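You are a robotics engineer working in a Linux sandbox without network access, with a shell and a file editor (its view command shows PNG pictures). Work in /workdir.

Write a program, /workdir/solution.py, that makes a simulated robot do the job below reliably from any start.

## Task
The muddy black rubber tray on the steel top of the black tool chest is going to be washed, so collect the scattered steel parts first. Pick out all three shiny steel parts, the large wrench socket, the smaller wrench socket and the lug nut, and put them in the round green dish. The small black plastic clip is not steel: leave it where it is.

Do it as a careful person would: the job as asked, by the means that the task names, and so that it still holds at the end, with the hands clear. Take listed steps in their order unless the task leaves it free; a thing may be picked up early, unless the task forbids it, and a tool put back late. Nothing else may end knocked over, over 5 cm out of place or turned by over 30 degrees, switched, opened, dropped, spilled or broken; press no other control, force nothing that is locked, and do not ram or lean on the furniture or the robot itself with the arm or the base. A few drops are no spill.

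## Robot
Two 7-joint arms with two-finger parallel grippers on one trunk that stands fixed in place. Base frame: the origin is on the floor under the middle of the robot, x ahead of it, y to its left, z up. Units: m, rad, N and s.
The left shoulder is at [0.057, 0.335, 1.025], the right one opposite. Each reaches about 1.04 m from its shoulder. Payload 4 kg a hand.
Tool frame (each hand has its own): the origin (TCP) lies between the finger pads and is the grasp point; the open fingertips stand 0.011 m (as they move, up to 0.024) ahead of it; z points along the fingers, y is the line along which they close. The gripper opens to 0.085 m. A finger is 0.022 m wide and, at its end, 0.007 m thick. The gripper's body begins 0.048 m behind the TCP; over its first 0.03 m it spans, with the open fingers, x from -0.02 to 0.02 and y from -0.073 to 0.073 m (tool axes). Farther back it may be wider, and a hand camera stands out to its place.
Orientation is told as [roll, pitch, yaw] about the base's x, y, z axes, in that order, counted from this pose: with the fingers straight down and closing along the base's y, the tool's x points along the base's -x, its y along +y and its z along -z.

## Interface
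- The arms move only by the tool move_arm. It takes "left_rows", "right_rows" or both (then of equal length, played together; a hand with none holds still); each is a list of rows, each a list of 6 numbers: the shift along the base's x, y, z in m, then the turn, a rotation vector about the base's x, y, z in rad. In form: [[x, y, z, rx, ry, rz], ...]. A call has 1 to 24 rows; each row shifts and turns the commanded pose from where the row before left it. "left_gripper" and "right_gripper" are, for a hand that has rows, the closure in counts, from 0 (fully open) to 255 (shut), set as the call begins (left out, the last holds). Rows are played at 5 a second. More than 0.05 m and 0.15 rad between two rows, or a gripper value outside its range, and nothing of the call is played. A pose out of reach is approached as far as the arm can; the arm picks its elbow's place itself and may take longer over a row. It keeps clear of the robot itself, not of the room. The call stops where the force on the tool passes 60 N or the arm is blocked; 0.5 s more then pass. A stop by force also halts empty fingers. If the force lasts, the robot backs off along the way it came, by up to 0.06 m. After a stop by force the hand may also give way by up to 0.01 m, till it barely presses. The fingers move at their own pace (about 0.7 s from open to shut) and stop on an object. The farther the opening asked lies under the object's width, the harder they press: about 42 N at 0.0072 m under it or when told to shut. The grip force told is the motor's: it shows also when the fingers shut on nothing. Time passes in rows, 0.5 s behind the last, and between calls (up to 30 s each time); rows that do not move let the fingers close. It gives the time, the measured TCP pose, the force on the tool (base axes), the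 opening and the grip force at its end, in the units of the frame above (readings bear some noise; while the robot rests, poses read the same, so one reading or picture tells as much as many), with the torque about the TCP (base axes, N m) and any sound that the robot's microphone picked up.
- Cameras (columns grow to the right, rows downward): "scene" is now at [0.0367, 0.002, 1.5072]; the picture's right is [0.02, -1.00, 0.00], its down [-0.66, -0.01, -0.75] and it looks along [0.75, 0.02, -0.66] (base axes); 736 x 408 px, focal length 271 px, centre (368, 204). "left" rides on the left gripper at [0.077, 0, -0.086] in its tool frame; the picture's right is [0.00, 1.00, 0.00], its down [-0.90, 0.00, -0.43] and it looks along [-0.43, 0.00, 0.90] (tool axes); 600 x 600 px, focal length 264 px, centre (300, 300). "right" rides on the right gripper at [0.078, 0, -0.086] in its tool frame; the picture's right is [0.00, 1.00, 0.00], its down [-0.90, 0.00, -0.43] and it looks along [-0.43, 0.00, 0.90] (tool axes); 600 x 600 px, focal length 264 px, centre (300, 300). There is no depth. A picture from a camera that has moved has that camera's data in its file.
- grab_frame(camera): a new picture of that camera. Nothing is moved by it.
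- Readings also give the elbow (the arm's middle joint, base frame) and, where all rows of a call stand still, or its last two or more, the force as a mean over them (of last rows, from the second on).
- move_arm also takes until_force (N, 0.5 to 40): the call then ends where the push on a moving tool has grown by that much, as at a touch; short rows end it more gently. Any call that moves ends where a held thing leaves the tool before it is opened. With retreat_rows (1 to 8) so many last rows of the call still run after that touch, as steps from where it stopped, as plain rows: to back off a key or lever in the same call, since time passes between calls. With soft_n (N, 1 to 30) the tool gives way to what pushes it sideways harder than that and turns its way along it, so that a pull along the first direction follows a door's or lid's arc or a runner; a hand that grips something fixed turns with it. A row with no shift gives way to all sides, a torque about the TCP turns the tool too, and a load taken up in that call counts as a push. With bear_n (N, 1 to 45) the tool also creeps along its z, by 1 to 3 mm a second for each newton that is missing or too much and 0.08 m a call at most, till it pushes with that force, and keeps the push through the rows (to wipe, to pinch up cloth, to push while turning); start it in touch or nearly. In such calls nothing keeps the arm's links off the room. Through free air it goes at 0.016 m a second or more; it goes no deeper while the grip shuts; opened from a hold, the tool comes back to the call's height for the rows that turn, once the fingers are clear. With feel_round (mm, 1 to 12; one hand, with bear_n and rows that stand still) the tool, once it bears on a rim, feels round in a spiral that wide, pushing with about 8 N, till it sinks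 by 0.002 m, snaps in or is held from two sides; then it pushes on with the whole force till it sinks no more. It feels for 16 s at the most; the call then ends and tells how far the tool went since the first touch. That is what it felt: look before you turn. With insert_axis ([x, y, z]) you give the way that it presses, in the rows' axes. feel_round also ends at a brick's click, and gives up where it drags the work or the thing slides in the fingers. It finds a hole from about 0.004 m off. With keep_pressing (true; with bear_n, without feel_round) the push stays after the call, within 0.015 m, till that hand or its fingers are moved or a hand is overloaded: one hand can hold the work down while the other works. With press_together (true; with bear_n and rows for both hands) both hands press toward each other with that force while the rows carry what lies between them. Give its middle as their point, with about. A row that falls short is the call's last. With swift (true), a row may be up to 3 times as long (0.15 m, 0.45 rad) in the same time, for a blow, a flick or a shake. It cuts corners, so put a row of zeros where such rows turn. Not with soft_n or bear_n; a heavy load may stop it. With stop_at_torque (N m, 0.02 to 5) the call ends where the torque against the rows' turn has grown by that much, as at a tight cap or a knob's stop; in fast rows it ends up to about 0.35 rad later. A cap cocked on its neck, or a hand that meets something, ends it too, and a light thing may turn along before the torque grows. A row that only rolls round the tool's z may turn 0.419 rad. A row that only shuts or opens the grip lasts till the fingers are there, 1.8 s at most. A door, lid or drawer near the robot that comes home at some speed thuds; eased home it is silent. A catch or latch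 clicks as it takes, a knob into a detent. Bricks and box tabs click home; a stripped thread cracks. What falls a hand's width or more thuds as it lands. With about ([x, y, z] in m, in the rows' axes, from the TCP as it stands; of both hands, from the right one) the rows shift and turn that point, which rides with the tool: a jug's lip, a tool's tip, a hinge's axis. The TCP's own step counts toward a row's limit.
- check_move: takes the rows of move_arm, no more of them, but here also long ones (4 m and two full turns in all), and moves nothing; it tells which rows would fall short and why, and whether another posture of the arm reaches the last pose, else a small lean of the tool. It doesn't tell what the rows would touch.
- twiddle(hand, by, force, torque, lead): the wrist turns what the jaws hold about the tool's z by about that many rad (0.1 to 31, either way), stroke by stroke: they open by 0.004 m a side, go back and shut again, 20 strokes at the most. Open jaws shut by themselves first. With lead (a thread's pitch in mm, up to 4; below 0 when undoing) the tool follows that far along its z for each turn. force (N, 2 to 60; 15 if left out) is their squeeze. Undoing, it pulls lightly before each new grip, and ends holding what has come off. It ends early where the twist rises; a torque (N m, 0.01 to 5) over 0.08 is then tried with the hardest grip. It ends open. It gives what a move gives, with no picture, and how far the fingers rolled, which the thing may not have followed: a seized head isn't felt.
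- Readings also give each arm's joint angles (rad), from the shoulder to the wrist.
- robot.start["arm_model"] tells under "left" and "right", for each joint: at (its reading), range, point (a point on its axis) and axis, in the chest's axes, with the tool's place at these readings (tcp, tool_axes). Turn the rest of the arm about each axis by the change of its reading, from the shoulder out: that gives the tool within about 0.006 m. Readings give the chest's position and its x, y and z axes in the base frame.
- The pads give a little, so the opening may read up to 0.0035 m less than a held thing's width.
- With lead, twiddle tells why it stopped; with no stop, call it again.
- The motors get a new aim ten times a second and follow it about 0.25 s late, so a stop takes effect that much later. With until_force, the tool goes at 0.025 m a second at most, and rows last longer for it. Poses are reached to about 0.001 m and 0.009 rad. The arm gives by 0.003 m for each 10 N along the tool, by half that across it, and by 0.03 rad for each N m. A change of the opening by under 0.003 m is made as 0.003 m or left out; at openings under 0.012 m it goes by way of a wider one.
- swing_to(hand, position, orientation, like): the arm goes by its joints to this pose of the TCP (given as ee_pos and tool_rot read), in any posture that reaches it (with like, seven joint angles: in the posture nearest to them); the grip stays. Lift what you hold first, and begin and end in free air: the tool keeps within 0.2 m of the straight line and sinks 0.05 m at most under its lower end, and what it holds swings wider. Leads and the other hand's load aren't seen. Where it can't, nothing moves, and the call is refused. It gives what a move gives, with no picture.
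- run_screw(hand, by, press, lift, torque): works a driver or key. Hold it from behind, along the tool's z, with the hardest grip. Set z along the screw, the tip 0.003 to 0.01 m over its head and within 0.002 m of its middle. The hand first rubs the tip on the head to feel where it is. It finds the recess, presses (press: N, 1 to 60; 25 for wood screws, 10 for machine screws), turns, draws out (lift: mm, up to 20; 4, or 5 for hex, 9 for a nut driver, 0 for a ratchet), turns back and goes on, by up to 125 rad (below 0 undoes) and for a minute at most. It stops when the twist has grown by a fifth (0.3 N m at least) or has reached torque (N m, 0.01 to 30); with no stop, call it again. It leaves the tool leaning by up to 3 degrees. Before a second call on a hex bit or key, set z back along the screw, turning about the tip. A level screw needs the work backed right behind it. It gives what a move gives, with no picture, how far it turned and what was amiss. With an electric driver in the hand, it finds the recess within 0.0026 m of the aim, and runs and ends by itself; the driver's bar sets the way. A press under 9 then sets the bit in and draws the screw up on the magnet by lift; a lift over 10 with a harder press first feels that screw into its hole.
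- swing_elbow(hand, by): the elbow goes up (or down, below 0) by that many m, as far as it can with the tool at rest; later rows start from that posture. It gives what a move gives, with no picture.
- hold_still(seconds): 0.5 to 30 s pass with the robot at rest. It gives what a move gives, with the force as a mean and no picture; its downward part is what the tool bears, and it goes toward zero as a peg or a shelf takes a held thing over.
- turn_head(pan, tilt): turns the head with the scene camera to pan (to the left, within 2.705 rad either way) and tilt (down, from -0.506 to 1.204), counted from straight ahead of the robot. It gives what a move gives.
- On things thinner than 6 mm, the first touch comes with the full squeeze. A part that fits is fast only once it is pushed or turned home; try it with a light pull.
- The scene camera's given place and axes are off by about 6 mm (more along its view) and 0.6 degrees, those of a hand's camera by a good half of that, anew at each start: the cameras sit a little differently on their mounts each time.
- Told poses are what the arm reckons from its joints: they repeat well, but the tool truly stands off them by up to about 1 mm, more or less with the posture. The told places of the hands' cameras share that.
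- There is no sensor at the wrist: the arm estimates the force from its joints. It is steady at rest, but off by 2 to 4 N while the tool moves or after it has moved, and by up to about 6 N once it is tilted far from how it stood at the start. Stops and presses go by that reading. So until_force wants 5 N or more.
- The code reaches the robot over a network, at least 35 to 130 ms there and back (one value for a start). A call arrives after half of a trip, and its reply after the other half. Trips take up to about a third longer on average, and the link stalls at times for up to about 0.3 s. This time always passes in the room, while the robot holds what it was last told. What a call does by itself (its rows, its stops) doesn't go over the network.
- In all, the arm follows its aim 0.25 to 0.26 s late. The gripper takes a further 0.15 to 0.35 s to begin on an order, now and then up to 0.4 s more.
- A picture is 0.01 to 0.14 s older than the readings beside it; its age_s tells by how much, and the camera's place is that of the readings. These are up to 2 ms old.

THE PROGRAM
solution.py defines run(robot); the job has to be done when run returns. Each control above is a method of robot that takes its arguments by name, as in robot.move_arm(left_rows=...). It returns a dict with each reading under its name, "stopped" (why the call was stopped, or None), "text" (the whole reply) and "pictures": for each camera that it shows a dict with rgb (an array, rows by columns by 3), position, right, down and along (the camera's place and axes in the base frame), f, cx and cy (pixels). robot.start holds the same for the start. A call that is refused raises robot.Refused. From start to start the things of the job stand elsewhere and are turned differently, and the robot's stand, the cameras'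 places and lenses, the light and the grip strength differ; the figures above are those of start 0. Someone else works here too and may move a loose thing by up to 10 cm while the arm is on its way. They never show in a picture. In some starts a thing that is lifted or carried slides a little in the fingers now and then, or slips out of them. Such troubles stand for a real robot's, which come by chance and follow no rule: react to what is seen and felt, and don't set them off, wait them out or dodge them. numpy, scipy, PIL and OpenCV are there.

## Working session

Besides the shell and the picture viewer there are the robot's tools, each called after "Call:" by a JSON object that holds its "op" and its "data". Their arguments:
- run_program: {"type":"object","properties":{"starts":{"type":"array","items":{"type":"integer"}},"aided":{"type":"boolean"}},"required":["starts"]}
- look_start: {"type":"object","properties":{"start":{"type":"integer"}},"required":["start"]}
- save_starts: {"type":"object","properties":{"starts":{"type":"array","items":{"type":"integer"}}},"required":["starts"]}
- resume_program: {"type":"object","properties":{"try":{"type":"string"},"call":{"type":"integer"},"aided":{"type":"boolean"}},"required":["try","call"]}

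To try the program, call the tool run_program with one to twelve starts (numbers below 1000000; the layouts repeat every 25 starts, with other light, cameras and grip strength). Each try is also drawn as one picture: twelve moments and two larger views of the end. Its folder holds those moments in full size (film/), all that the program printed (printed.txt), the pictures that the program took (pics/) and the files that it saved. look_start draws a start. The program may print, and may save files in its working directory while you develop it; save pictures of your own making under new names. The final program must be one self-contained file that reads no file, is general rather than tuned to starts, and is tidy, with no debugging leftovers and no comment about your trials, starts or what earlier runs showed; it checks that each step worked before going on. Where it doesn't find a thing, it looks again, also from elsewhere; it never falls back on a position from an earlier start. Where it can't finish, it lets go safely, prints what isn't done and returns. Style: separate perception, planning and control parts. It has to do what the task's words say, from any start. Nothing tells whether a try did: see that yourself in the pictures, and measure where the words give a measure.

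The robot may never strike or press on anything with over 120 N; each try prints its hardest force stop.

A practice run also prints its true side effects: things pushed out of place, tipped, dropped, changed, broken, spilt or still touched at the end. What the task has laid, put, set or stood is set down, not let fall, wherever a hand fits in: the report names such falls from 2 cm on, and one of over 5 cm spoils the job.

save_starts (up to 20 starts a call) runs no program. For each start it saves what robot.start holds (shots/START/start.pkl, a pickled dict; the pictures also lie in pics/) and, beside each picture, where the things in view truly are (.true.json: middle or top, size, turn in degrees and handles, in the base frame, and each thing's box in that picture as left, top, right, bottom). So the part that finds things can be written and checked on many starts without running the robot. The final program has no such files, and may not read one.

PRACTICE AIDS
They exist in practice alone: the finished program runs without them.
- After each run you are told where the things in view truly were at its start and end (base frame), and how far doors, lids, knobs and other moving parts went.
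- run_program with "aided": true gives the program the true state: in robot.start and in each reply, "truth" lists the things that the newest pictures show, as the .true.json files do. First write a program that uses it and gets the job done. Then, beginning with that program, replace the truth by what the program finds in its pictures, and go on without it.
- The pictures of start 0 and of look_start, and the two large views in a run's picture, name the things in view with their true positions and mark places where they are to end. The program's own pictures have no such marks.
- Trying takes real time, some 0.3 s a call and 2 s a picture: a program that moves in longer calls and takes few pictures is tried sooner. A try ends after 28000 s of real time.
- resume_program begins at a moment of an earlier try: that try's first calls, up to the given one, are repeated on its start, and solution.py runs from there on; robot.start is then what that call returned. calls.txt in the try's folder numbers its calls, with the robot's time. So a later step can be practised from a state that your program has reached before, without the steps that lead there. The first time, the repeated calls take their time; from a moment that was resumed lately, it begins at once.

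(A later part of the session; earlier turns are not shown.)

View /workdir/a.png

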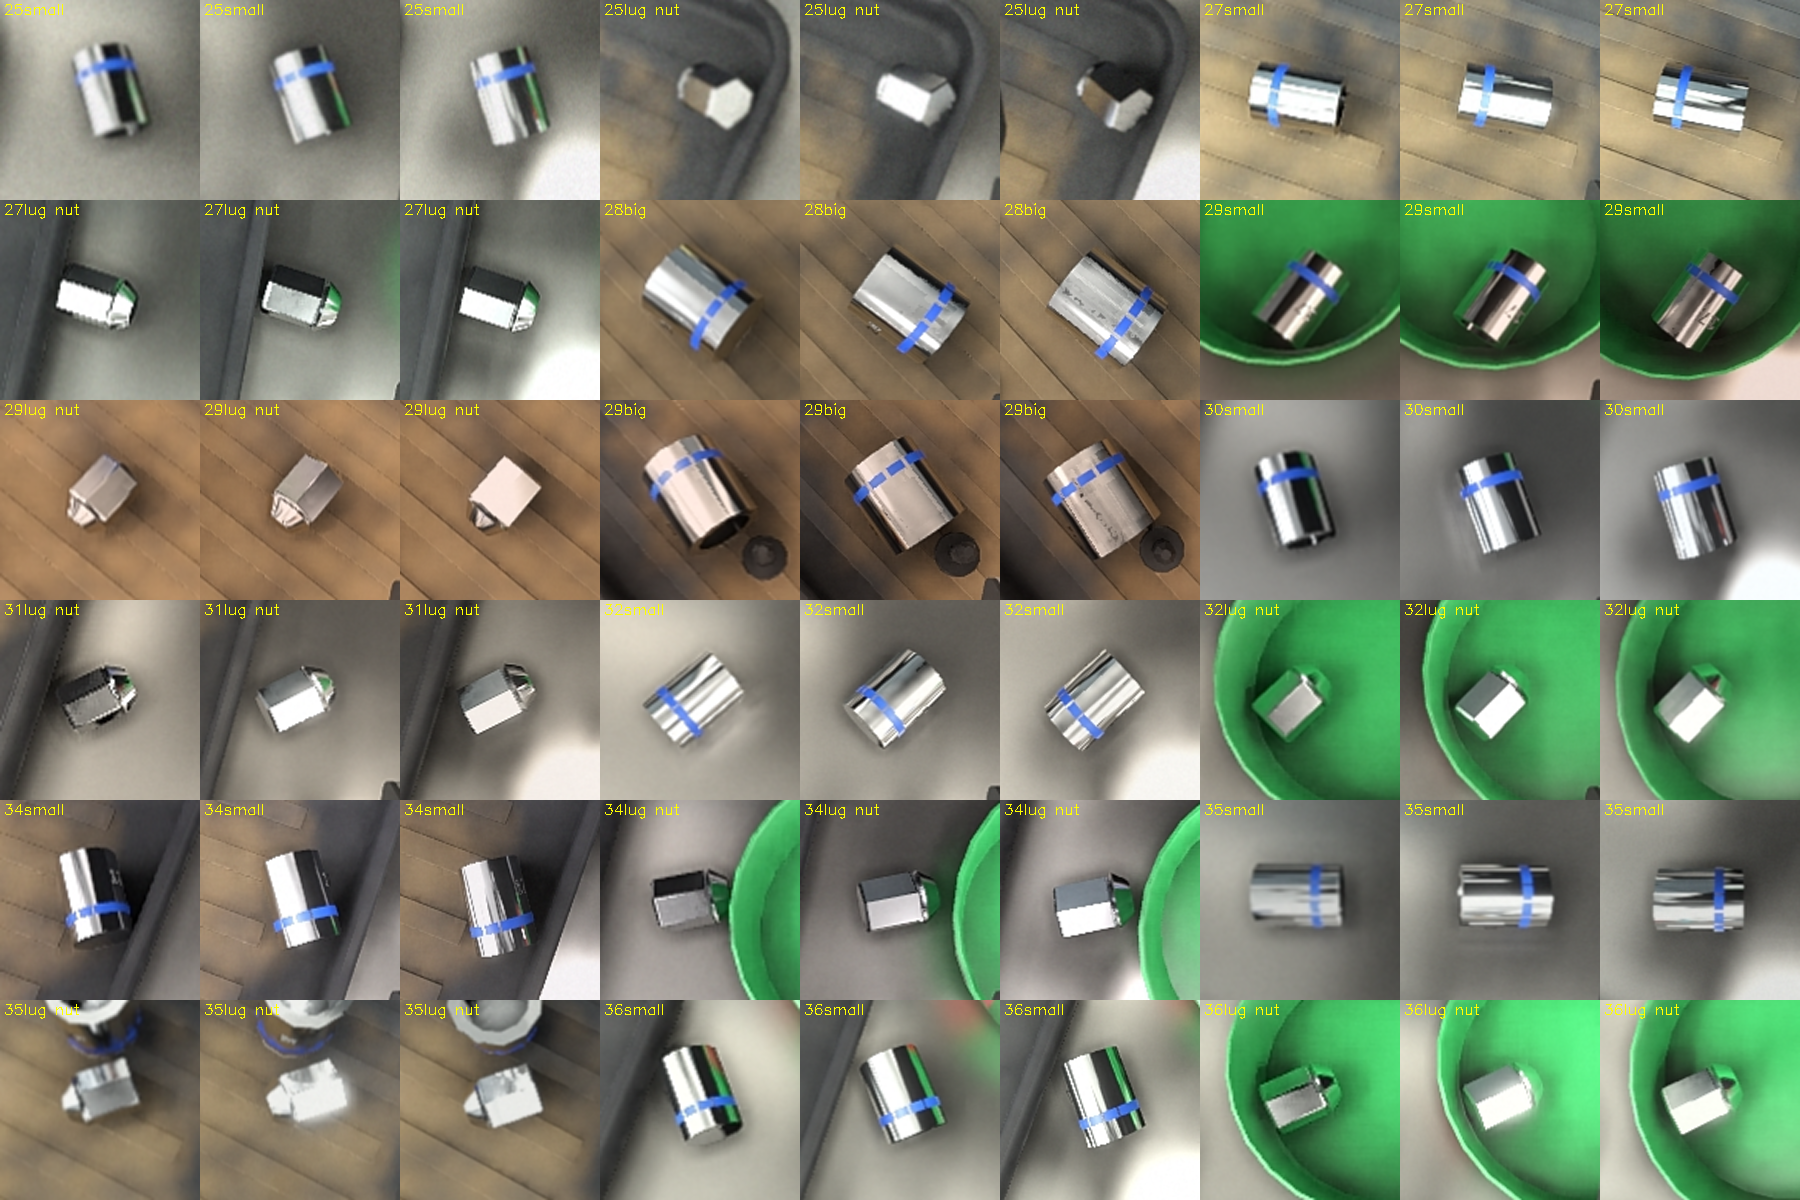

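View /workdir/b.png

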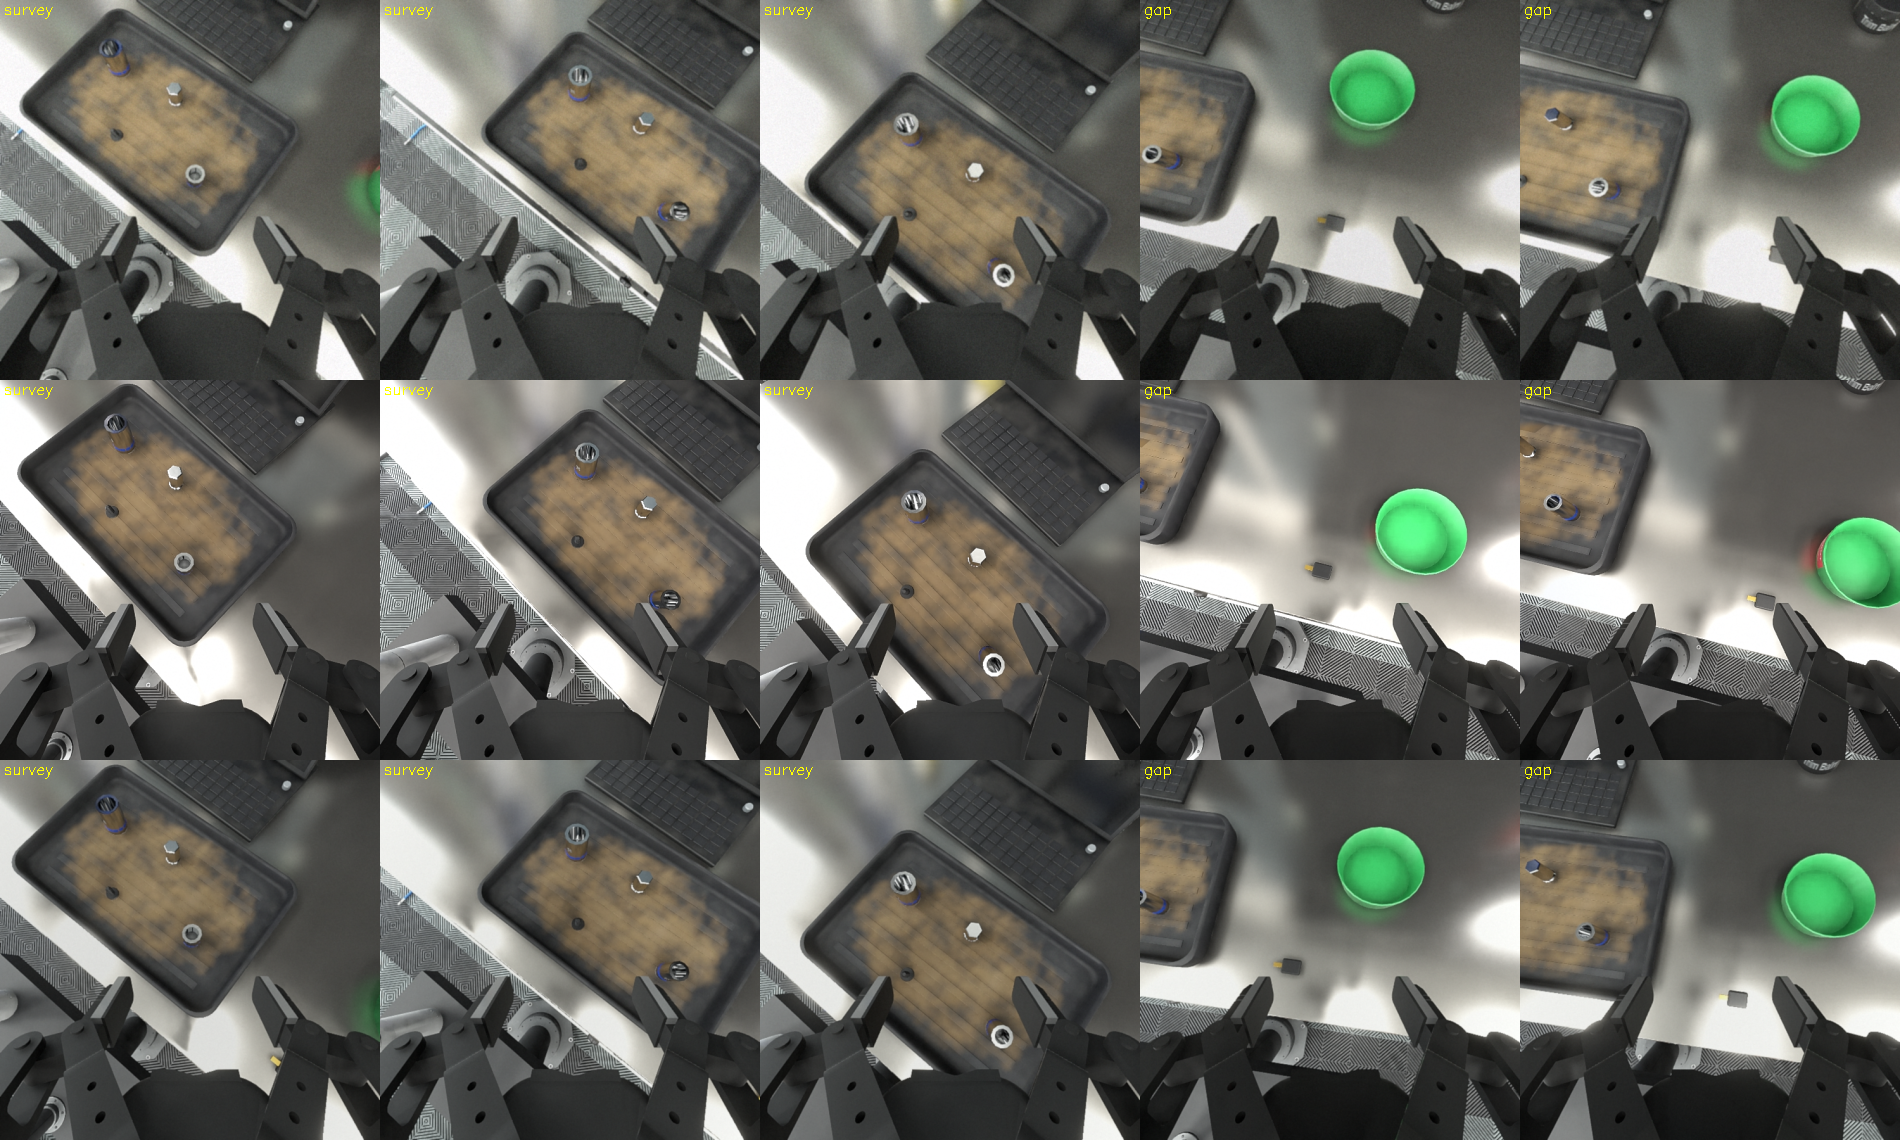

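```bash
cd /workdir; cat > dev/p0_head.py <<'EOF'
"""Collect the steel parts from the muddy tray and set them down in the green dish.

Three parts: perception (pictures -> places), planning (places -> poses) and control (poses -> moves).
Units are metres and radians, in the robot's base frame unless a name says otherwise.
"""
from dataclasses import dataclass, field, replace

import cv2
import numpy as np
from scipy.ndimage import map_coordinates
from scipy.optimize import minimize
from scipy.spatial.transform import Rotation


# ======================================================================================
# The things of the job and the hand
# ======================================================================================

@dataclass(frozen=True)
class Kind:
    """A steel part: its width across, its length along its axis and its bore's radius (0: none)."""
    name: str
    width: float
    length: float
    bore: float


LARGE_SOCKET = Kind("large socket", 0.0365, 0.040, 0.0132)
SMALL_SOCKET = Kind("smaller socket", 0.0265, 0.037, 0.0094)
LUG_NUT = Kind("lug nut", 0.019, 0.032, 0.0)
KINDS = (LARGE_SOCKET, SMALL_SOCKET, LUG_NUT)

CHEST_HEIGHT = 1.016                    # first guess only; the height is measured
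WORK_AREA = ((0.30, -0.70), (1.10, 0.70))
TRAY_HALF = np.array([0.200, 0.130])
TRAY_CORNER, TRAY_WALL = 0.030, 0.016
TRAY_FLOOR, TRAY_RIM = 0.007, 0.028     # above the chest top
DISH_RADIUS, DISH_FLOOR_RADIUS = 0.0645, 0.055
DISH_FLOOR, DISH_RIM = 0.004, 0.031     # above the chest top
CLIP_RADIUS, CLIP_HEIGHT = 0.011, 0.019

MAX_OPENING = 0.085
PAD_HALF, PAD_LENGTH = 0.011, 0.0375
TOOL_AT_ZERO = np.diag([-1.0, 1.0, -1.0])


def unit(angle):
    return np.array([np.cos(angle), np.sin(angle)])


def turn(angle):
    return np.column_stack([unit(angle), unit(angle + np.pi / 2)])


def tip_lead(opening):
    """How far the fingertips stand ahead of the TCP; they swing forward as they close."""
    return 0.024 - 0.013 * (opening / MAX_OPENING) ** 2.5


@dataclass
class Part:
    """A steel part as it was seen. yaw is the axis of a lying part, or a flat's normal of a standing nut."""
    kind: Kind
    xy: np.ndarray
    lying: bool = False
    yaw: float = 0.0
    score: float = 0.0

    @property
    def height(self):
        return self.kind.width if self.lying else self.kind.length

    @property
    def radius(self):
        return np.hypot(self.kind.width, self.kind.length) / 2.2 if self.lying else self.kind.width / 2 + 0.001


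@dataclass
class Bench:
    """What is known of the chest top and of the things on it."""
    top: float = CHEST_HEIGHT
    tray_xy: np.ndarray = None
    tray_yaw: float = 0.0
    dish_xy: np.ndarray = None
    clip_xy: np.ndarray = None
    parts: dict = field(default_factory=dict)
    bystanders: list = field(default_factory=list)

    def tray_depth(self, xy):
        """How far points lie inside the tray's outline (below 0: outside)."""
        beyond = np.abs((xy - self.tray_xy) @ turn(self.tray_yaw)) - (TRAY_HALF - TRAY_CORNER)
        return TRAY_CORNER - np.linalg.norm(np.maximum(beyond, 0), axis=-1) - np.minimum(beyond.max(-1), 0)

    def dish_depth(self, xy):
        """How far points lie inside the dish's rim (below 0: outside)."""
        return DISH_RADIUS - np.linalg.norm(xy - self.dish_xy, axis=-1)

    def floor(self, xy):
        """The height at which a thing rests at these points."""
        return self.top + np.where(self.tray_depth(xy) > 0, TRAY_FLOOR, np.where(self.dish_depth(xy) > 0, DISH_FLOOR, 0))

    def in_dish(self, part):
        return self.dish_depth(part.xy) > 0.008


EOF
cat > dev/p1_percept.py <<'EOF'
# ======================================================================================
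# Perception
# ======================================================================================

class Grid:
    """A patch of the chest top in square cells; columns run along x, rows along y."""

    def __init__(self, low, high, cell=0.001):
        self.cell = cell
        self.xy = np.stack(np.meshgrid(np.arange(low[0], high[0], cell), np.arange(low[1], high[1], cell)), -1)

    @classmethod
    def around(cls, centre, reach, cell=0.001):
        return cls(np.asarray(centre) - reach, np.asarray(centre) + reach, cell)

    def peak(self, score):
        """The best cell of a score map: its index, its place and its value."""
        index = np.unravel_index(np.argmax(score), score.shape)
        return index, self.xy[index].copy(), float(score[index])


class View:
    """One picture with its camera; a hand's view also knows which pixels its own gripper hides."""

    def __init__(self, picture, mount_error=(0, 0, 0), tool=None, opening=MAX_OPENING):
        self.rgb = np.asarray(picture["rgb"], np.float32)[..., :3]
        self.axes = np.array([picture["right"], picture["down"], picture["along"]], float)
        self.position = np.asarray(picture["position"], float) + np.asarray(mount_error) @ self.axes
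        self.focal = float(picture["f"])
        self.centre = np.array([picture["cx"], picture["cy"]]) - 0.5
        self.tool = tool
        self.free = np.ones(self.rgb.shape[:2], np.uint8)
        if tool is not None:
            self._mask_gripper(opening)

    def project(self, points):
        seen = (points - self.position) @ self.axes.T
        return self.centre + self.focal * seen[..., :2] / np.maximum(seen[..., 2:], 1e-3)

    def _mask_gripper(self, opening):
        position, axes = self.tool
        inner, tip = opening / 2, tip_lead(opening)
        heel = tip - PAD_LENGTH
        sections = [
            [(PAD_HALF, inner, inner + 0.009, tip), (PAD_HALF, inner, inner + 0.020, heel)],
            [(0.020, inner, inner + 0.020, heel), (0.020, 0.007, 0.030, -0.070)],
            [(0.014, inner + 0.010, inner + 0.030, heel), (0.014, 0.030, 0.080, -0.055)],
            [(0.020, 0.0, 0.020, -0.047), (0.030, 0.0, 0.050, -0.065), (0.0, 0.0, 0.050, -0.095)]]
        for side in (-1, 1):
            for body in sections:
                corners = [(x, side * y, z) for half, y0, y1, z in body for x in (-half, half) for y in (y0, y1)]
                pixels = self.project(position + np.array(corners) @ axes.T)
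                cv2.fillConvexPoly(self.free, cv2.convexHull(np.int32(np.round(pixels))), 0)
        self.free = cv2.erode(self.free, np.ones((7, 7), np.uint8))

    def from_above(self, grid, height, masked=True):
        """The picture laid on the grid at a height (one, or one for each cell), and which cells it shows."""
        points = np.dstack([grid.xy, np.broadcast_to(height, grid.xy.shape[:2])])
        pixels = self.project(points).astype(np.float32)
        pixels_per_cell = grid.cell * self.focal / (self.position[2] - np.mean(height))
        source = cv2.GaussianBlur(self.rgb, (0, 0), max(0.3, 0.35 * pixels_per_cell))
        image = cv2.remap(source, pixels, None, cv2.INTER_LINEAR, borderMode=cv2.BORDER_REPLICATE)
        free = self.free if masked else np.ones_like(self.free)
        return image, cv2.remap(free, pixels, None, cv2.INTER_NEAREST).astype(np.float32)


def blur(image, sigma):
    return cv2.GaussianBlur(np.float32(image), (0, 0), sigma)


def gradient(image, sigma):
    smooth = blur(image, sigma)
    return cv2.Sobel(smooth, cv2.CV_32F, 1, 0) / 8, cv2.Sobel(smooth, cv2.CV_32F, 0, 1) / 8


def sharp_edges(image, shown):
    """Three maps: the strength (0 to 1) of crisp edges, and that times cos and sin of their doubled direction.

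    Mud and the blurred reflections in the steel top have soft edges, which count for little.
    """
    level = np.log(image + 25)
    gx, gy = gradient(level, 0.7)
    wide_x, wide_y = gradient(level, 2.5)
    power = (gx * gx + gy * gy).mean(-1) + 1e-9
    crisp = np.maximum(np.sqrt(power) - np.sqrt((wide_x ** 2 + wide_y ** 2).mean(-1)), 0) ** 2
    strength = shown * crisp / (crisp + 0.016 ** 2)
    return np.dstack([strength, strength * (gx * gx - gy * gy).mean(-1) / power,
                      strength * (2 * gx * gy).mean(-1) / power])


def colour_ratios(image):
    """Brownness, greenness and blueness of each pixel, free of its brightness."""
    red, green, blue = np.moveaxis(np.log(image + 10), -1, 0)
    return np.minimum(red - blue, 2.5 * (green - blue)), green - np.maximum(red, blue), blue - np.maximum(red, green)


def ramp(value, low, high):
    return np.float32(np.clip((value - low) / (high - low), 0, 1))


# ---- outlines and their matching -----------------------------------------------------

def circle_outline(radius, count=72):
    """Points on an outline and the directions of its normals there."""
    normals = np.linspace(0, 2 * np.pi, count, endpoint=False)
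    return radius * unit(normals).T, normals


def polygon_outline(corners, closed=True):
    corners = np.asarray(corners, float)
    points, normals = [], []
    for start, end in list(zip(corners, np.roll(corners, -1, 0)))[:None if closed else -1]:
        count = int(np.linalg.norm(end - start) / 0.001) + 1
        points.extend(start + np.outer((np.arange(count) + 0.5) / count, end - start))
        normals.extend([np.arctan2(start[0] - end[0], end[1] - start[1])] * count)
    return np.array(points), np.array(normals)


def top_outlines(kind, yaw):
    """The edges on the top of a standing part, each with its weight."""
    if kind.bore:
        return [(circle_outline(kind.width / 2), 0.7), (circle_outline(kind.bore), 0.3)]
    corners = kind.width / np.sqrt(3) * unit(yaw + np.pi / 6 + np.arange(6) * np.pi / 3).T
    return [(polygon_outline(corners), 1.0)]


def outline_kernel(outlines, cell):
    """A filter that gives the weighted mean, along the outlines, of the edges that follow them."""
    half = int(max(np.abs(points).max() for (points, _), _ in outlines) / cell) + 3
    kernel = np.zeros((2 * half + 1, 2 * half + 1, 3), np.float32)
    for (points, normals), weight in outlines:
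        value = weight / len(points) * np.column_stack([0 * normals, np.cos(2 * normals), np.sin(2 * normals)])
        base = np.floor(points / cell).astype(int)
        for step in ((0, 0), (0, 1), (1, 0), (1, 1)):
            share = np.prod(1 - np.abs(points / cell - base - step), axis=1)
            column, row = (base + step + half).T
            np.add.at(kernel, (row, column), value * share[:, None])
    return kernel


def correlate(maps, kernel):
    return sum(cv2.filter2D(maps[..., k], -1, kernel[..., k], borderType=cv2.BORDER_CONSTANT)
               for k in range(kernel.shape[-1]) if kernel[..., k].any())


def shown_share(shown, radius, cell):
    size = 2 * int(radius / cell) + 1
    return cv2.boxFilter(shown, -1, (size, size), borderType=cv2.BORDER_CONSTANT)


def agree(scores, shown):
    """Joins the views' score maps, so that only what lies at the supposed height in two or more scores well."""
    if len(scores) == 1:
        return scores[0] * shown[0]
    total = sum(np.sqrt(np.maximum(0.5 * (score + cv2.dilate(score, np.ones((3, 3)))), 0)) * seen
                for score, seen in zip(scores, shown))
    return (total / np.maximum(np.sum(shown, 0), 2)) ** 2


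def best_turn(grid, maps, yaws, allowed):
    index, xy, score = grid.peak(blur(np.max(maps, 0), 0.7) * allowed)
    return xy, float(yaws[np.argmax([turned[index] for turned in maps])]), score


# ---- the hand camera's mount ---------------------------------------------------------

def pad_strip_outline():
    """Points and tangents (tool frame) round the light strips on the open pads' sides."""
    points, tangents = [], []
    for side in (-1, 1):
        corners = [(0.0442, -0.0265), (0.0442, 0.0085), (0.0497, 0.0085), (0.0497, -0.0265)][::side]
        corners = np.array([(PAD_HALF, side * y, z) for y, z in corners])
        for start, end in zip(corners, np.roll(corners, -1, 0)):
            for share in np.linspace(0.1, 0.9, 6 if start[2] == end[2] else 12):
                points.append(start + share * (end - start))
                tangents.append(end - start)
    return np.array(points), np.array(tangents)


def find_mount_error(views):
    """How far a hand's camera truly sits off its told place (its own axes), from where it sees the open pads."""
    points, tangents = pad_strip_outline()
    position, axes = views[0].tool
    seen = (position + points @ axes.T - views[0].position) @ views[0].axes.T
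    ahead = seen + 1e-3 * tangents @ axes.T @ views[0].axes.T
    along = ahead[:, :2] / ahead[:, 2:] - seen[:, :2] / seen[:, 2:]
    along /= np.linalg.norm(along, axis=1, keepdims=True)
    against_room = points[:, 2] > points[:, 2].max() - 1e-6
    level = np.mean([np.log(view.rgb.mean(-1) + 10) for view in views], 0)

    def match(slopes, errors):
        moved = seen - errors[:, None]
        column, row = np.moveaxis(views[0].centre + views[0].focal * moved[..., :2] / moved[..., 2:], -1, 0)
        gx, gy = (map_coordinates(slope, [row, column], order=1) for slope in slopes)
        step = gy * along[:, 0] - gx * along[:, 1]
        step = np.where(against_room, np.abs(step), step)
        return (np.sign(step) * np.sqrt(np.abs(step) + 0.003)).mean(1)

    sideways, depths = np.arange(-0.012, 0.0121, 0.001), np.arange(-0.024, 0.0241, 0.002)
    errors = np.stack(np.meshgrid(sideways, sideways, depths), -1).reshape(-1, 3)
    rough = errors[np.argmax(match(gradient(level, 2.0), errors))]
    slopes = gradient(level, 0.8)
    simplex = 1e3 * rough + np.vstack([np.zeros(3), 0.7 * np.eye(3)])
    fit = minimize(lambda mm: -match(slopes, mm[None] / 1e3)[0], simplex[0], method="Nelder-Mead",
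                   options={"initial_simplex": simplex, "xatol": 0.02})
    return fit.x / 1e3 if -fit.fun > 0.2 else np.zeros(3)


# ---- tray and dish -------------------------------------------------------------------

def largest_patch(grid, mask, least_area):
    count, labels, stats, _ = cv2.connectedComponentsWithStats(np.uint8(mask))
    if count < 2 or stats[1:, cv2.CC_STAT_AREA].max() * grid.cell ** 2 < least_area:
        return None
    return grid.xy[labels == 1 + np.argmax(stats[1:, cv2.CC_STAT_AREA])]


def balanced_top(view, grid, height):
    """The chest top from above with the colour cast taken out; most of it is grey."""
    image, shown = view.from_above(grid, height)
    level = np.log(image[shown > 0] + 10)
    cast = np.median(level - level.mean(-1, keepdims=True), 0)
    return (image + 10) / np.exp(cast) - 10, shown


def spot_tray(view, top):
    """The rough middle and direction of the tray from its mud, or None."""
    grid = Grid(*WORK_AREA, 0.004)
    image, shown = balanced_top(view, grid, top + TRAY_FLOOR)
    mud = blur(colour_ratios(image)[0] * shown > 0.22, 4) > 0.45
    patch = largest_patch(grid, mud, 0.012)
    if patch is None:
        return None
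    long_axis = np.linalg.eigh(np.cov(patch.T))[1][:, 1]
    return patch.mean(0), float(np.arctan2(long_axis[1], long_axis[0]))


def spot_dish(view, top):
    """The rough middle of the dish from its colour, or None."""
    grid = Grid(*WORK_AREA, 0.004)
    image, shown = balanced_top(view, grid, top + 0.7 * DISH_RIM)
    green = blur(ramp(colour_ratios(image)[1], 0.2, 0.45) * shown, 2) > 0.5
    patch = largest_patch(grid, green, 0.003)
    return None if patch is None else patch.mean(0)


def measure_top(views, bench):
    """The height of the chest top, from the level at which the views agree on the mud's pattern, or None."""
    grid = Grid.around(bench.tray_xy, 0.2, 0.002)
    muddy = bench.tray_depth(grid.xy) > 0.04
    heights = bench.top + np.arange(-0.04, 0.0401, 0.002)
    fits = []
    for height in heights:
        laid = [view.from_above(grid, height + TRAY_FLOOR) for view in views]
        brown = [colour_ratios(image)[0] for image, _ in laid]
        pattern = [np.clip(blur(b, 1) - blur(b, 5), -0.06, 0.06) * (shown * muddy) for b, (_, shown) in zip(brown, laid)]
        fits.append(np.mean([(a * b).sum() / (1e-9 + np.sqrt((a * a * (b != 0)).sum() * (b * b * (a != 0)).sum()))
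                             for i, a in enumerate(pattern) for b in pattern[:i]]))
    best = int(np.argmax(fits))
    if fits[best] < 0.5 or best in (0, len(fits) - 1):
        return None
    before, peak, after = fits[best - 1:best + 2]
    return float(heights[best] + 0.001 * (before - after) / (before - 2 * peak + after))


def find_tray(views, bench):
    """The tray's middle and direction from the outer edge of its rim, near where it was thought to be, or None."""
    grid = Grid.around(bench.tray_xy, 0.3, 0.002)
    laid = [view.from_above(grid, bench.top + TRAY_RIM - 0.003) for view in views]
    edges = sum(sharp_edges(*each) for each in laid) / np.maximum(sum(shown for _, shown in laid), 1)[..., None]
    angles = np.linspace(0, 2 * np.pi, 32, endpoint=False) + np.pi / 32
    corners = np.sign(unit(angles).T) * (TRAY_HALF - TRAY_CORNER) + TRAY_CORNER * unit(angles).T
    yaws = bench.tray_yaw + np.radians(np.arange(-15, 15.1, 1.0))
    maps = [correlate(edges, outline_kernel([(polygon_outline(corners @ turn(yaw).T), 1.0)], grid.cell)) for yaw in yaws]
    xy, yaw, score = best_turn(grid, maps, yaws, np.linalg.norm(grid.xy - bench.tray_xy, axis=-1) < 0.07)
    return (xy, yaw) if score > 0.15 else None


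def find_dish(view, bench):
    """The dish's middle from its rim, with green inside, near where it was thought to be, or None."""
    grid = Grid.around(bench.dish_xy, 0.2)
    image, shown = view.from_above(grid, bench.top + DISH_RIM)
    green = ramp(colour_ratios(image)[1], 0.1, 0.35) * shown
    lined = cv2.dilate(green, np.ones((7, 7), np.uint8))[..., None] * sharp_edges(image, shown)
    rim = correlate(lined, outline_kernel([(circle_outline(DISH_RADIUS, 360), 1.0)], grid.cell))
    offsets = np.linalg.norm(Grid.around((0, 0), 0.0705).xy + 0.0005, axis=-1)
    inside = np.float32((offsets < DISH_RADIUS - 0.001) & (offsets > DISH_RADIUS - 0.009))
    _, xy, score = grid.peak(blur(rim * cv2.filter2D(green, -1, inside / inside.sum()), 0.7))
    return xy if score > 0.08 else None


# ---- the small things ----------------------------------------------------------------

def match_standing(kind, views, grid, floor, allowed, masked=True):
    """The best match of a standing part's top among the allowed cells."""
    laid = [view.from_above(grid, floor + kind.length, masked) for view in views]
    edges = [sharp_edges(*each) for each in laid]
    shown = [shown_share(seen, 0.4 * kind.width, grid.cell) > 0.85 for _, seen in laid]
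    yaws = [0.0] if kind.bore else np.radians(np.arange(0, 60, 7.5))
    kernels = [outline_kernel(top_outlines(kind, yaw), grid.cell) for yaw in yaws]
    maps = [agree([correlate(each, kernel) for each in edges], shown) for kernel in kernels]
    xy, yaw, score = best_turn(grid, maps, yaws, allowed)
    return Part(kind, xy, False, yaw, score)


def lying_kernel(kind, yaw, cell):
    """A filter for a lying part: lengthwise streaks, two ends, a socket's blue band, and calm all round."""
    reach = (int((np.hypot(kind.length, kind.width) / 2 + 0.008) / cell) + 0.5) * cell
    along, across = np.moveaxis((Grid.around((0, 0), reach, cell).xy + cell / 2) @ turn(yaw), -1, 0)
    outside = np.maximum(np.abs(along) - kind.length / 2, np.abs(across) - kind.width / 2)

    def mean_over(region):
        return np.float32(region) / np.sum(region)

    streaks = mean_over((np.abs(along) < kind.length / 2 - 0.002) & (outside < 0.001))
    ends = mean_over(np.exp(-((np.abs(along) - kind.length / 2) / 0.0018) ** 2) * (np.abs(across) < 0.4 * kind.width))
    body, around = mean_over(outside < 0), mean_over((outside > 0.003) & (outside < 0.008))
    band = mean_over((np.abs(along + kind.length / 2 - 0.009) < 0.002) & (np.abs(across) < 0.45 * kind.width))
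    crosswise = 0.35 * ends - 0.5 * streaks
    blue = 0.35 * band - 0.5 * around if kind.bore else -3.0 * body
    return np.float32(np.dstack([0.35 * (body - around) - 0.2 * around, crosswise * np.cos(2 * yaw),
                                 crosswise * np.sin(2 * yaw), blue]))


def match_lying(kind, views, grid, floor, allowed, masked=True):
    """The best match of a part that lies on its side among the allowed cells."""
    laid = [view.from_above(grid, floor + 0.65 * kind.width, masked) for view in views]
    cues = [np.dstack([sharp_edges(image, seen), seen * ramp(colour_ratios(image)[2], 0.15, 0.4)]) for image, seen in laid]
    shown = [shown_share(seen, 0.45 * kind.length, grid.cell) > 0.85 for _, seen in laid]
    yaws = np.radians(np.arange(0, 360 if kind.bore else 180, 10))
    kernels = [lying_kernel(kind, yaw, grid.cell) for yaw in yaws]
    maps = [agree([correlate(each, kernel) for each in cues], shown) for kernel in kernels]
    xy, yaw, score = best_turn(grid, maps, yaws, allowed)
    return Part(kind, xy, True, yaw, score)


def find_clip(views, bench):
    """The clip's place from the rim of its flat foot, which is darker than its surroundings, or None."""
    grid = Grid.around(bench.tray_xy, 0.24)
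    laid = [view.from_above(grid, bench.top + TRAY_FLOOR + 0.002) for view in views]
    kernel = outline_kernel([(circle_outline(CLIP_RADIUS), 1.0)], grid.cell)
    scores = []
    for image, seen in laid:
        level = np.log(image.mean(-1) + 25)
        dark = ramp(blur(level, 14) - blur(level, 4), -0.05, 0.1)
        scores.append(dark * correlate(sharp_edges(image, seen), kernel))
    shown = [shown_share(seen, CLIP_RADIUS, grid.cell) > 0.85 for _, seen in laid]
    allowed = bench.tray_depth(grid.xy) > TRAY_WALL
    for part in bench.parts.values():
        allowed &= np.linalg.norm(grid.xy - part.xy, axis=-1) > part.radius + 0.005
    _, xy, score = grid.peak(blur(agree(scores, shown), 0.7) * allowed)
    return xy, score


EOF
cat > dev/data.py <<'EOF'
import pickle,glob,numpy as np,sys,types
def load(parts=('p0_head','p1_percept')):
    m=types.ModuleType('S'); sys.modules['S']=m
    exec(compile(''.join(open(f'/workdir/dev/{p}.py').read() for p in parts),'S','exec'),m.__dict__); return m
def named(truth):
    out={}
    for t in truth or []:
        n=t['name']
        if n=='socket': n='big' if min(t['size'])>0.033 else 'small'
        out[n]=t
    return out
def runs(pat='runs/00[456]_*'):
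    for d in sorted(glob.glob('/workdir/'+pat)):
        try: yield d.split('/')[-1],pickle.load(open(d+'/log.pkl','rb'))
        except FileNotFoundError: pass
def view(S,e,err=None):
    if e['cam']=='scene': return S.View(e['pic'])
    return S.View(e['pic'],(0,0,0) if err is None else err[e['cam']],e['pose'],e['width'])
def calib(S,L):
    err={}
    for h in ('left','right'):
        E=[e for e in L if e['cam']==h and e['width']>0.084][:4]
        err[h]=S.find_mount_error([view(S,e) for e in E])
    return err
EOF
cat > dev/t1.py <<'EOF'
import sys; sys.path.insert(0,'dev')
from data import *
import time,cv2
S=load()
for name,L in runs():
    t0=time.time()
    err=calib(S,L)
    T={}
    for e in L:
        if e['tag'] in('start','scene','survey'): T.update(named(e['truth']))
    sc=view(S,[e for e in L if e['tag']=='scene'][0])
    b=S.Bench(); b.tray_xy,b.tray_yaw=S.spot_tray(sc,b.top); b.dish_xy=S.spot_dish(sc,b.top)
    tr=np.array(T['molded floor liner']['centre'][:2]); di=np.array(T['detergent dish']['centre'][:2])
    mm=lambda a:np.round(1e3*a).astype(int)
    s=f"{name} cal {mm(err['right'])} tray {mm(b.tray_xy-tr)} {np.degrees(b.tray_yaw)%180:.0f} dish {mm(b.dish_xy-di)}"
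    V=[view(S,e,err) for e in L if e['tag']=='survey']
    top=S.measure_top(V,b); s+=f' top {top:.4f}'; b.top=top
    b.tray_xy,b.tray_yaw=S.find_tray(V,b); s+=f" tray {mm(b.tray_xy-tr)} {np.degrees(b.tray_yaw)%180:.0f} |"
    g=S.Grid.around(b.tray_xy,0.24); ok=b.tray_depth(g.xy)>0.015
    for k,n in zip(S.KINDS,('big','small','lug nut')):
        p=S.match_standing(k,V,g,b.floor(g.xy),ok); b.parts[k]=p
        ok=ok&(np.linalg.norm(g.xy-p.xy,axis=-1)>p.radius+0.005)
        p2=S.match_standing(k,V,g,b.floor(g.xy),ok)
        s+=f" {n} {mm(p.xy-T[n]['centre'][:2])} {p.score:.2f}/{p2.score:.2f}"
    xy,sc=S.find_clip(V,b); s+=f" clip {mm(xy-T['trim clip']['centre'][:2])} {sc:.2f}"
    print(s,f'{time.time()-t0:.1f}s')
EOF
python dev/t1.py
```

```text
004_start0 cal [ 0  5 -7] tray [-7  4] 96 dish [-10  14] top 1.0201 tray [-11  -4] 89 | big [-2 -3] 0.62/0.17 small [ 85 108] 0.28/0.22 lug nut [-114   36] 0.20/0.16 clip [ 126 -155] 0.13 3.3s
004_start1 cal [ 4 -2  3] tray [10 12] 94 dish [8 2] top 1.0192 tray [16 -6] 89 | big [-2 -4] 0.54/0.16 small [ 85 109] 0.29/0.22 lug nut [-114   37] 0.24/0.22 clip [ 183 -154] 0.16 3.3s
004_start2 cal [ 0 -3 -2] tray [ 7 -2] 94 dish [ 3 -7] top 1.0205 tray [17 -4] 90 | big [-3 -1] 0.68/0.15 small [ 84 110] 0.27/0.22 lug nut [74 12] 0.22/0.21 clip [-1  1] 0.62 3.2s
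005_start10 cal [ 0 -1 -2] tray [-12  10] 94 dish [-15  14] top 1.0188 tray [18 -8] 90 | big [-1 -6] 0.63/0.18 small [ 87 106] 0.29/0.22 lug nut [-113   34] 0.21/0.20 clip [191 -73] 0.18 3.1s
005_start11 cal [0 0 0] tray [14  8] 95 dish [16 -5] top 1.0198 tray [18 -6] 90 | big [-1 -4] 0.59/0.15 small [ 86 110] 0.28/0.22 lug nut [-106   20] 0.19/0.18 clip [ 1 -1] 0.56 3.2s
005_start3 cal [2 1 9] tray [4 4] 94 dish [-1 -4] top 1.0198 tray [18 -8] 90 | big [-3 -5] 0.68/0.17 small [ 85 108] 0.30/0.16 lug nut [-114   34] 0.23/0.21 clip [ 184 -182] 0.16 3.1s
005_start4 cal [ 0  0 -1] tray [13  4] 94 dish [15 -4] top 1.0194 tray [17 -4] 90 | big [-1 -2] 0.70/0.18 small [ 86 110] 0.29/0.22 lug nut [-113   38] 0.21/0.18 clip [190  47] 0.16 3.0s
005_start5 cal [-4 -1  4] tray [15  4] 98 dish [23 -3] top 1.0202 tray [19 -8] 90 | big [-1 -5] 0.55/0.15 small [ 88 108] 0.28/0.21 lug nut [ 77 -11] 0.20/0.20 clip [ 1 -3] 0.57 3.2s
005_start6 cal [ 1 -3  4] tray [-12   6] 94 dish [-14  14] top 1.0210 tray [18 -8] 90 | big [-2 -5] 0.58/0.15 small [ 85 108] 0.25/0.21 lug nut [ 73 -59] 0.21/0.21 clip [ 0 -3] 0.57 2.9s
005_start7 cal [ 0 -1 -6] tray [15  6] 96 dish [ 25 -11] top 1.0209 tray [15 -6] 89 | big [-3 -4] 0.59/0.15 small [ 84 108] 0.27/0.22 lug nut [-115   36] 0.21/0.18 clip [182 -40] 0.18 3.0s
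005_start8 cal [-1 -2 -2] tray [-19  -1] 95 dish [-14  -8] top 1.0193 tray [ 1 -5] 90 | big [-1 -3] 0.57/0.16 small [ 88 110] 0.27/0.22 lug nut [ 52 159] 0.19/0.16 clip [ 1 -2] 0.65 3.3s
005_start9 cal [-4  5  8] tray [-6  7] 94 dish [-4  9] top 1.0191 tray [14 -7] 90 | big [-4 -4] 0.62/0.16 small [ 83 109] 0.27/0.21 lug nut [-116   37] 0.21/0.18 clip [185 -38] 0.17 3.1s
006_start25 cal [-4  0 -2] tray [-16  -3] 96 dish [-22  -1] top 1.0215 tray [ 4 -5] 90 | big [ 2 -3] 0.59/0.24 small [2 0] 0.62/0.31 lug nut [ 1 -1] 0.55/0.22 clip [ 4 -1] 0.55 4.1s
006_start27 cal [-1  1  2] tray [-4  2] 93 dish [-11   0] top 1.0197 tray [ 6 -6] 90 | big [-4 -5] 0.56/0.24 small [-2  0] 0.67/0.26 lug nut [-4 -2] 0.56/0.18 clip [-2 -2] 0.64 4.0s
006_start28 cal [-4 -4  1] tray [ 9 11] 94 dish [0 0] top 1.0225 tray [ 7 -3] 90 | big [-2 -2] 0.55/0.22 small [1 3] 0.57/0.28 lug nut [-2  1] 0.59/0.24 clip [1 0] 0.57 4.0s
006_start29 cal [-2  1  1] tray [17  4] 94 dish [ 9 -6] top 1.0207 tray [ 7 -6] 90 | big [-4 -2] 0.48/0.19 small [-2  1] 0.52/0.27 lug nut [-4  0] 0.55/0.26 clip [-1 -1] 0.57 4.0s
006_start30 cal [ 0 -3  4] tray [4 3] 93 dish [-6  1] top 1.0212 tray [ 4 -3] 88 | big [-1 -2] 0.60/0.26 small [-1  2] 0.69/0.29 lug nut [-2  0] 0.56/0.22 clip [1 0] 0.57 3.9s
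006_start31 cal [ 3  0 -3] tray [3 7] 95 dish [5 6] top 1.0213 tray [ 7 -7] 90 | big [-2 -6] 0.54/0.22 small [-1 -1] 0.57/0.28 lug nut [-2 -3] 0.57/0.20 clip [ 1 -3] 0.58 4.2s
006_start32 cal [-1 -2 -1] tray [-4  7] 94 dish [-8  7] top 1.0211 tray [ 6 -1] 91 | big [-4  1] 0.52/0.24 small [-1  4] 0.65/0.27 lug nut [-3  3] 0.57/0.22 clip [-1  2] 0.60 3.9s
006_start34 cal [1 0 7] tray [ 2 -1] 95 dish [ 4 -1] top 1.0205 tray [ 6 -7] 90 | big [-3 -5] 0.54/0.23 small [-1  0] 0.68/0.28 lug nut [-3 -2] 0.60/0.20 clip [ 0 -2] 0.59 4.0s
006_start35 cal [-2  2  3] tray [ 2 12] 94 dish [-3 15] top 1.0210 tray [ 6 -4] 90 | big [-4 -3] 0.55/0.24 small [-2  1] 0.62/0.29 lug nut [-4  0] 0.55/0.19 clip [-1 -1] 0.55 3.8s
006_start36 cal [-4  2  1] tray [10  7] 94 dish [ 8 -3] top 1.0208 tray [ 4 -3] 91 | big [-6 -2] 0.50/0.23 small [-3  3] 0.60/0.27 lug nut [-5  2] 0.53/0.23 clip [-3  0] 0.55 4.1s
```

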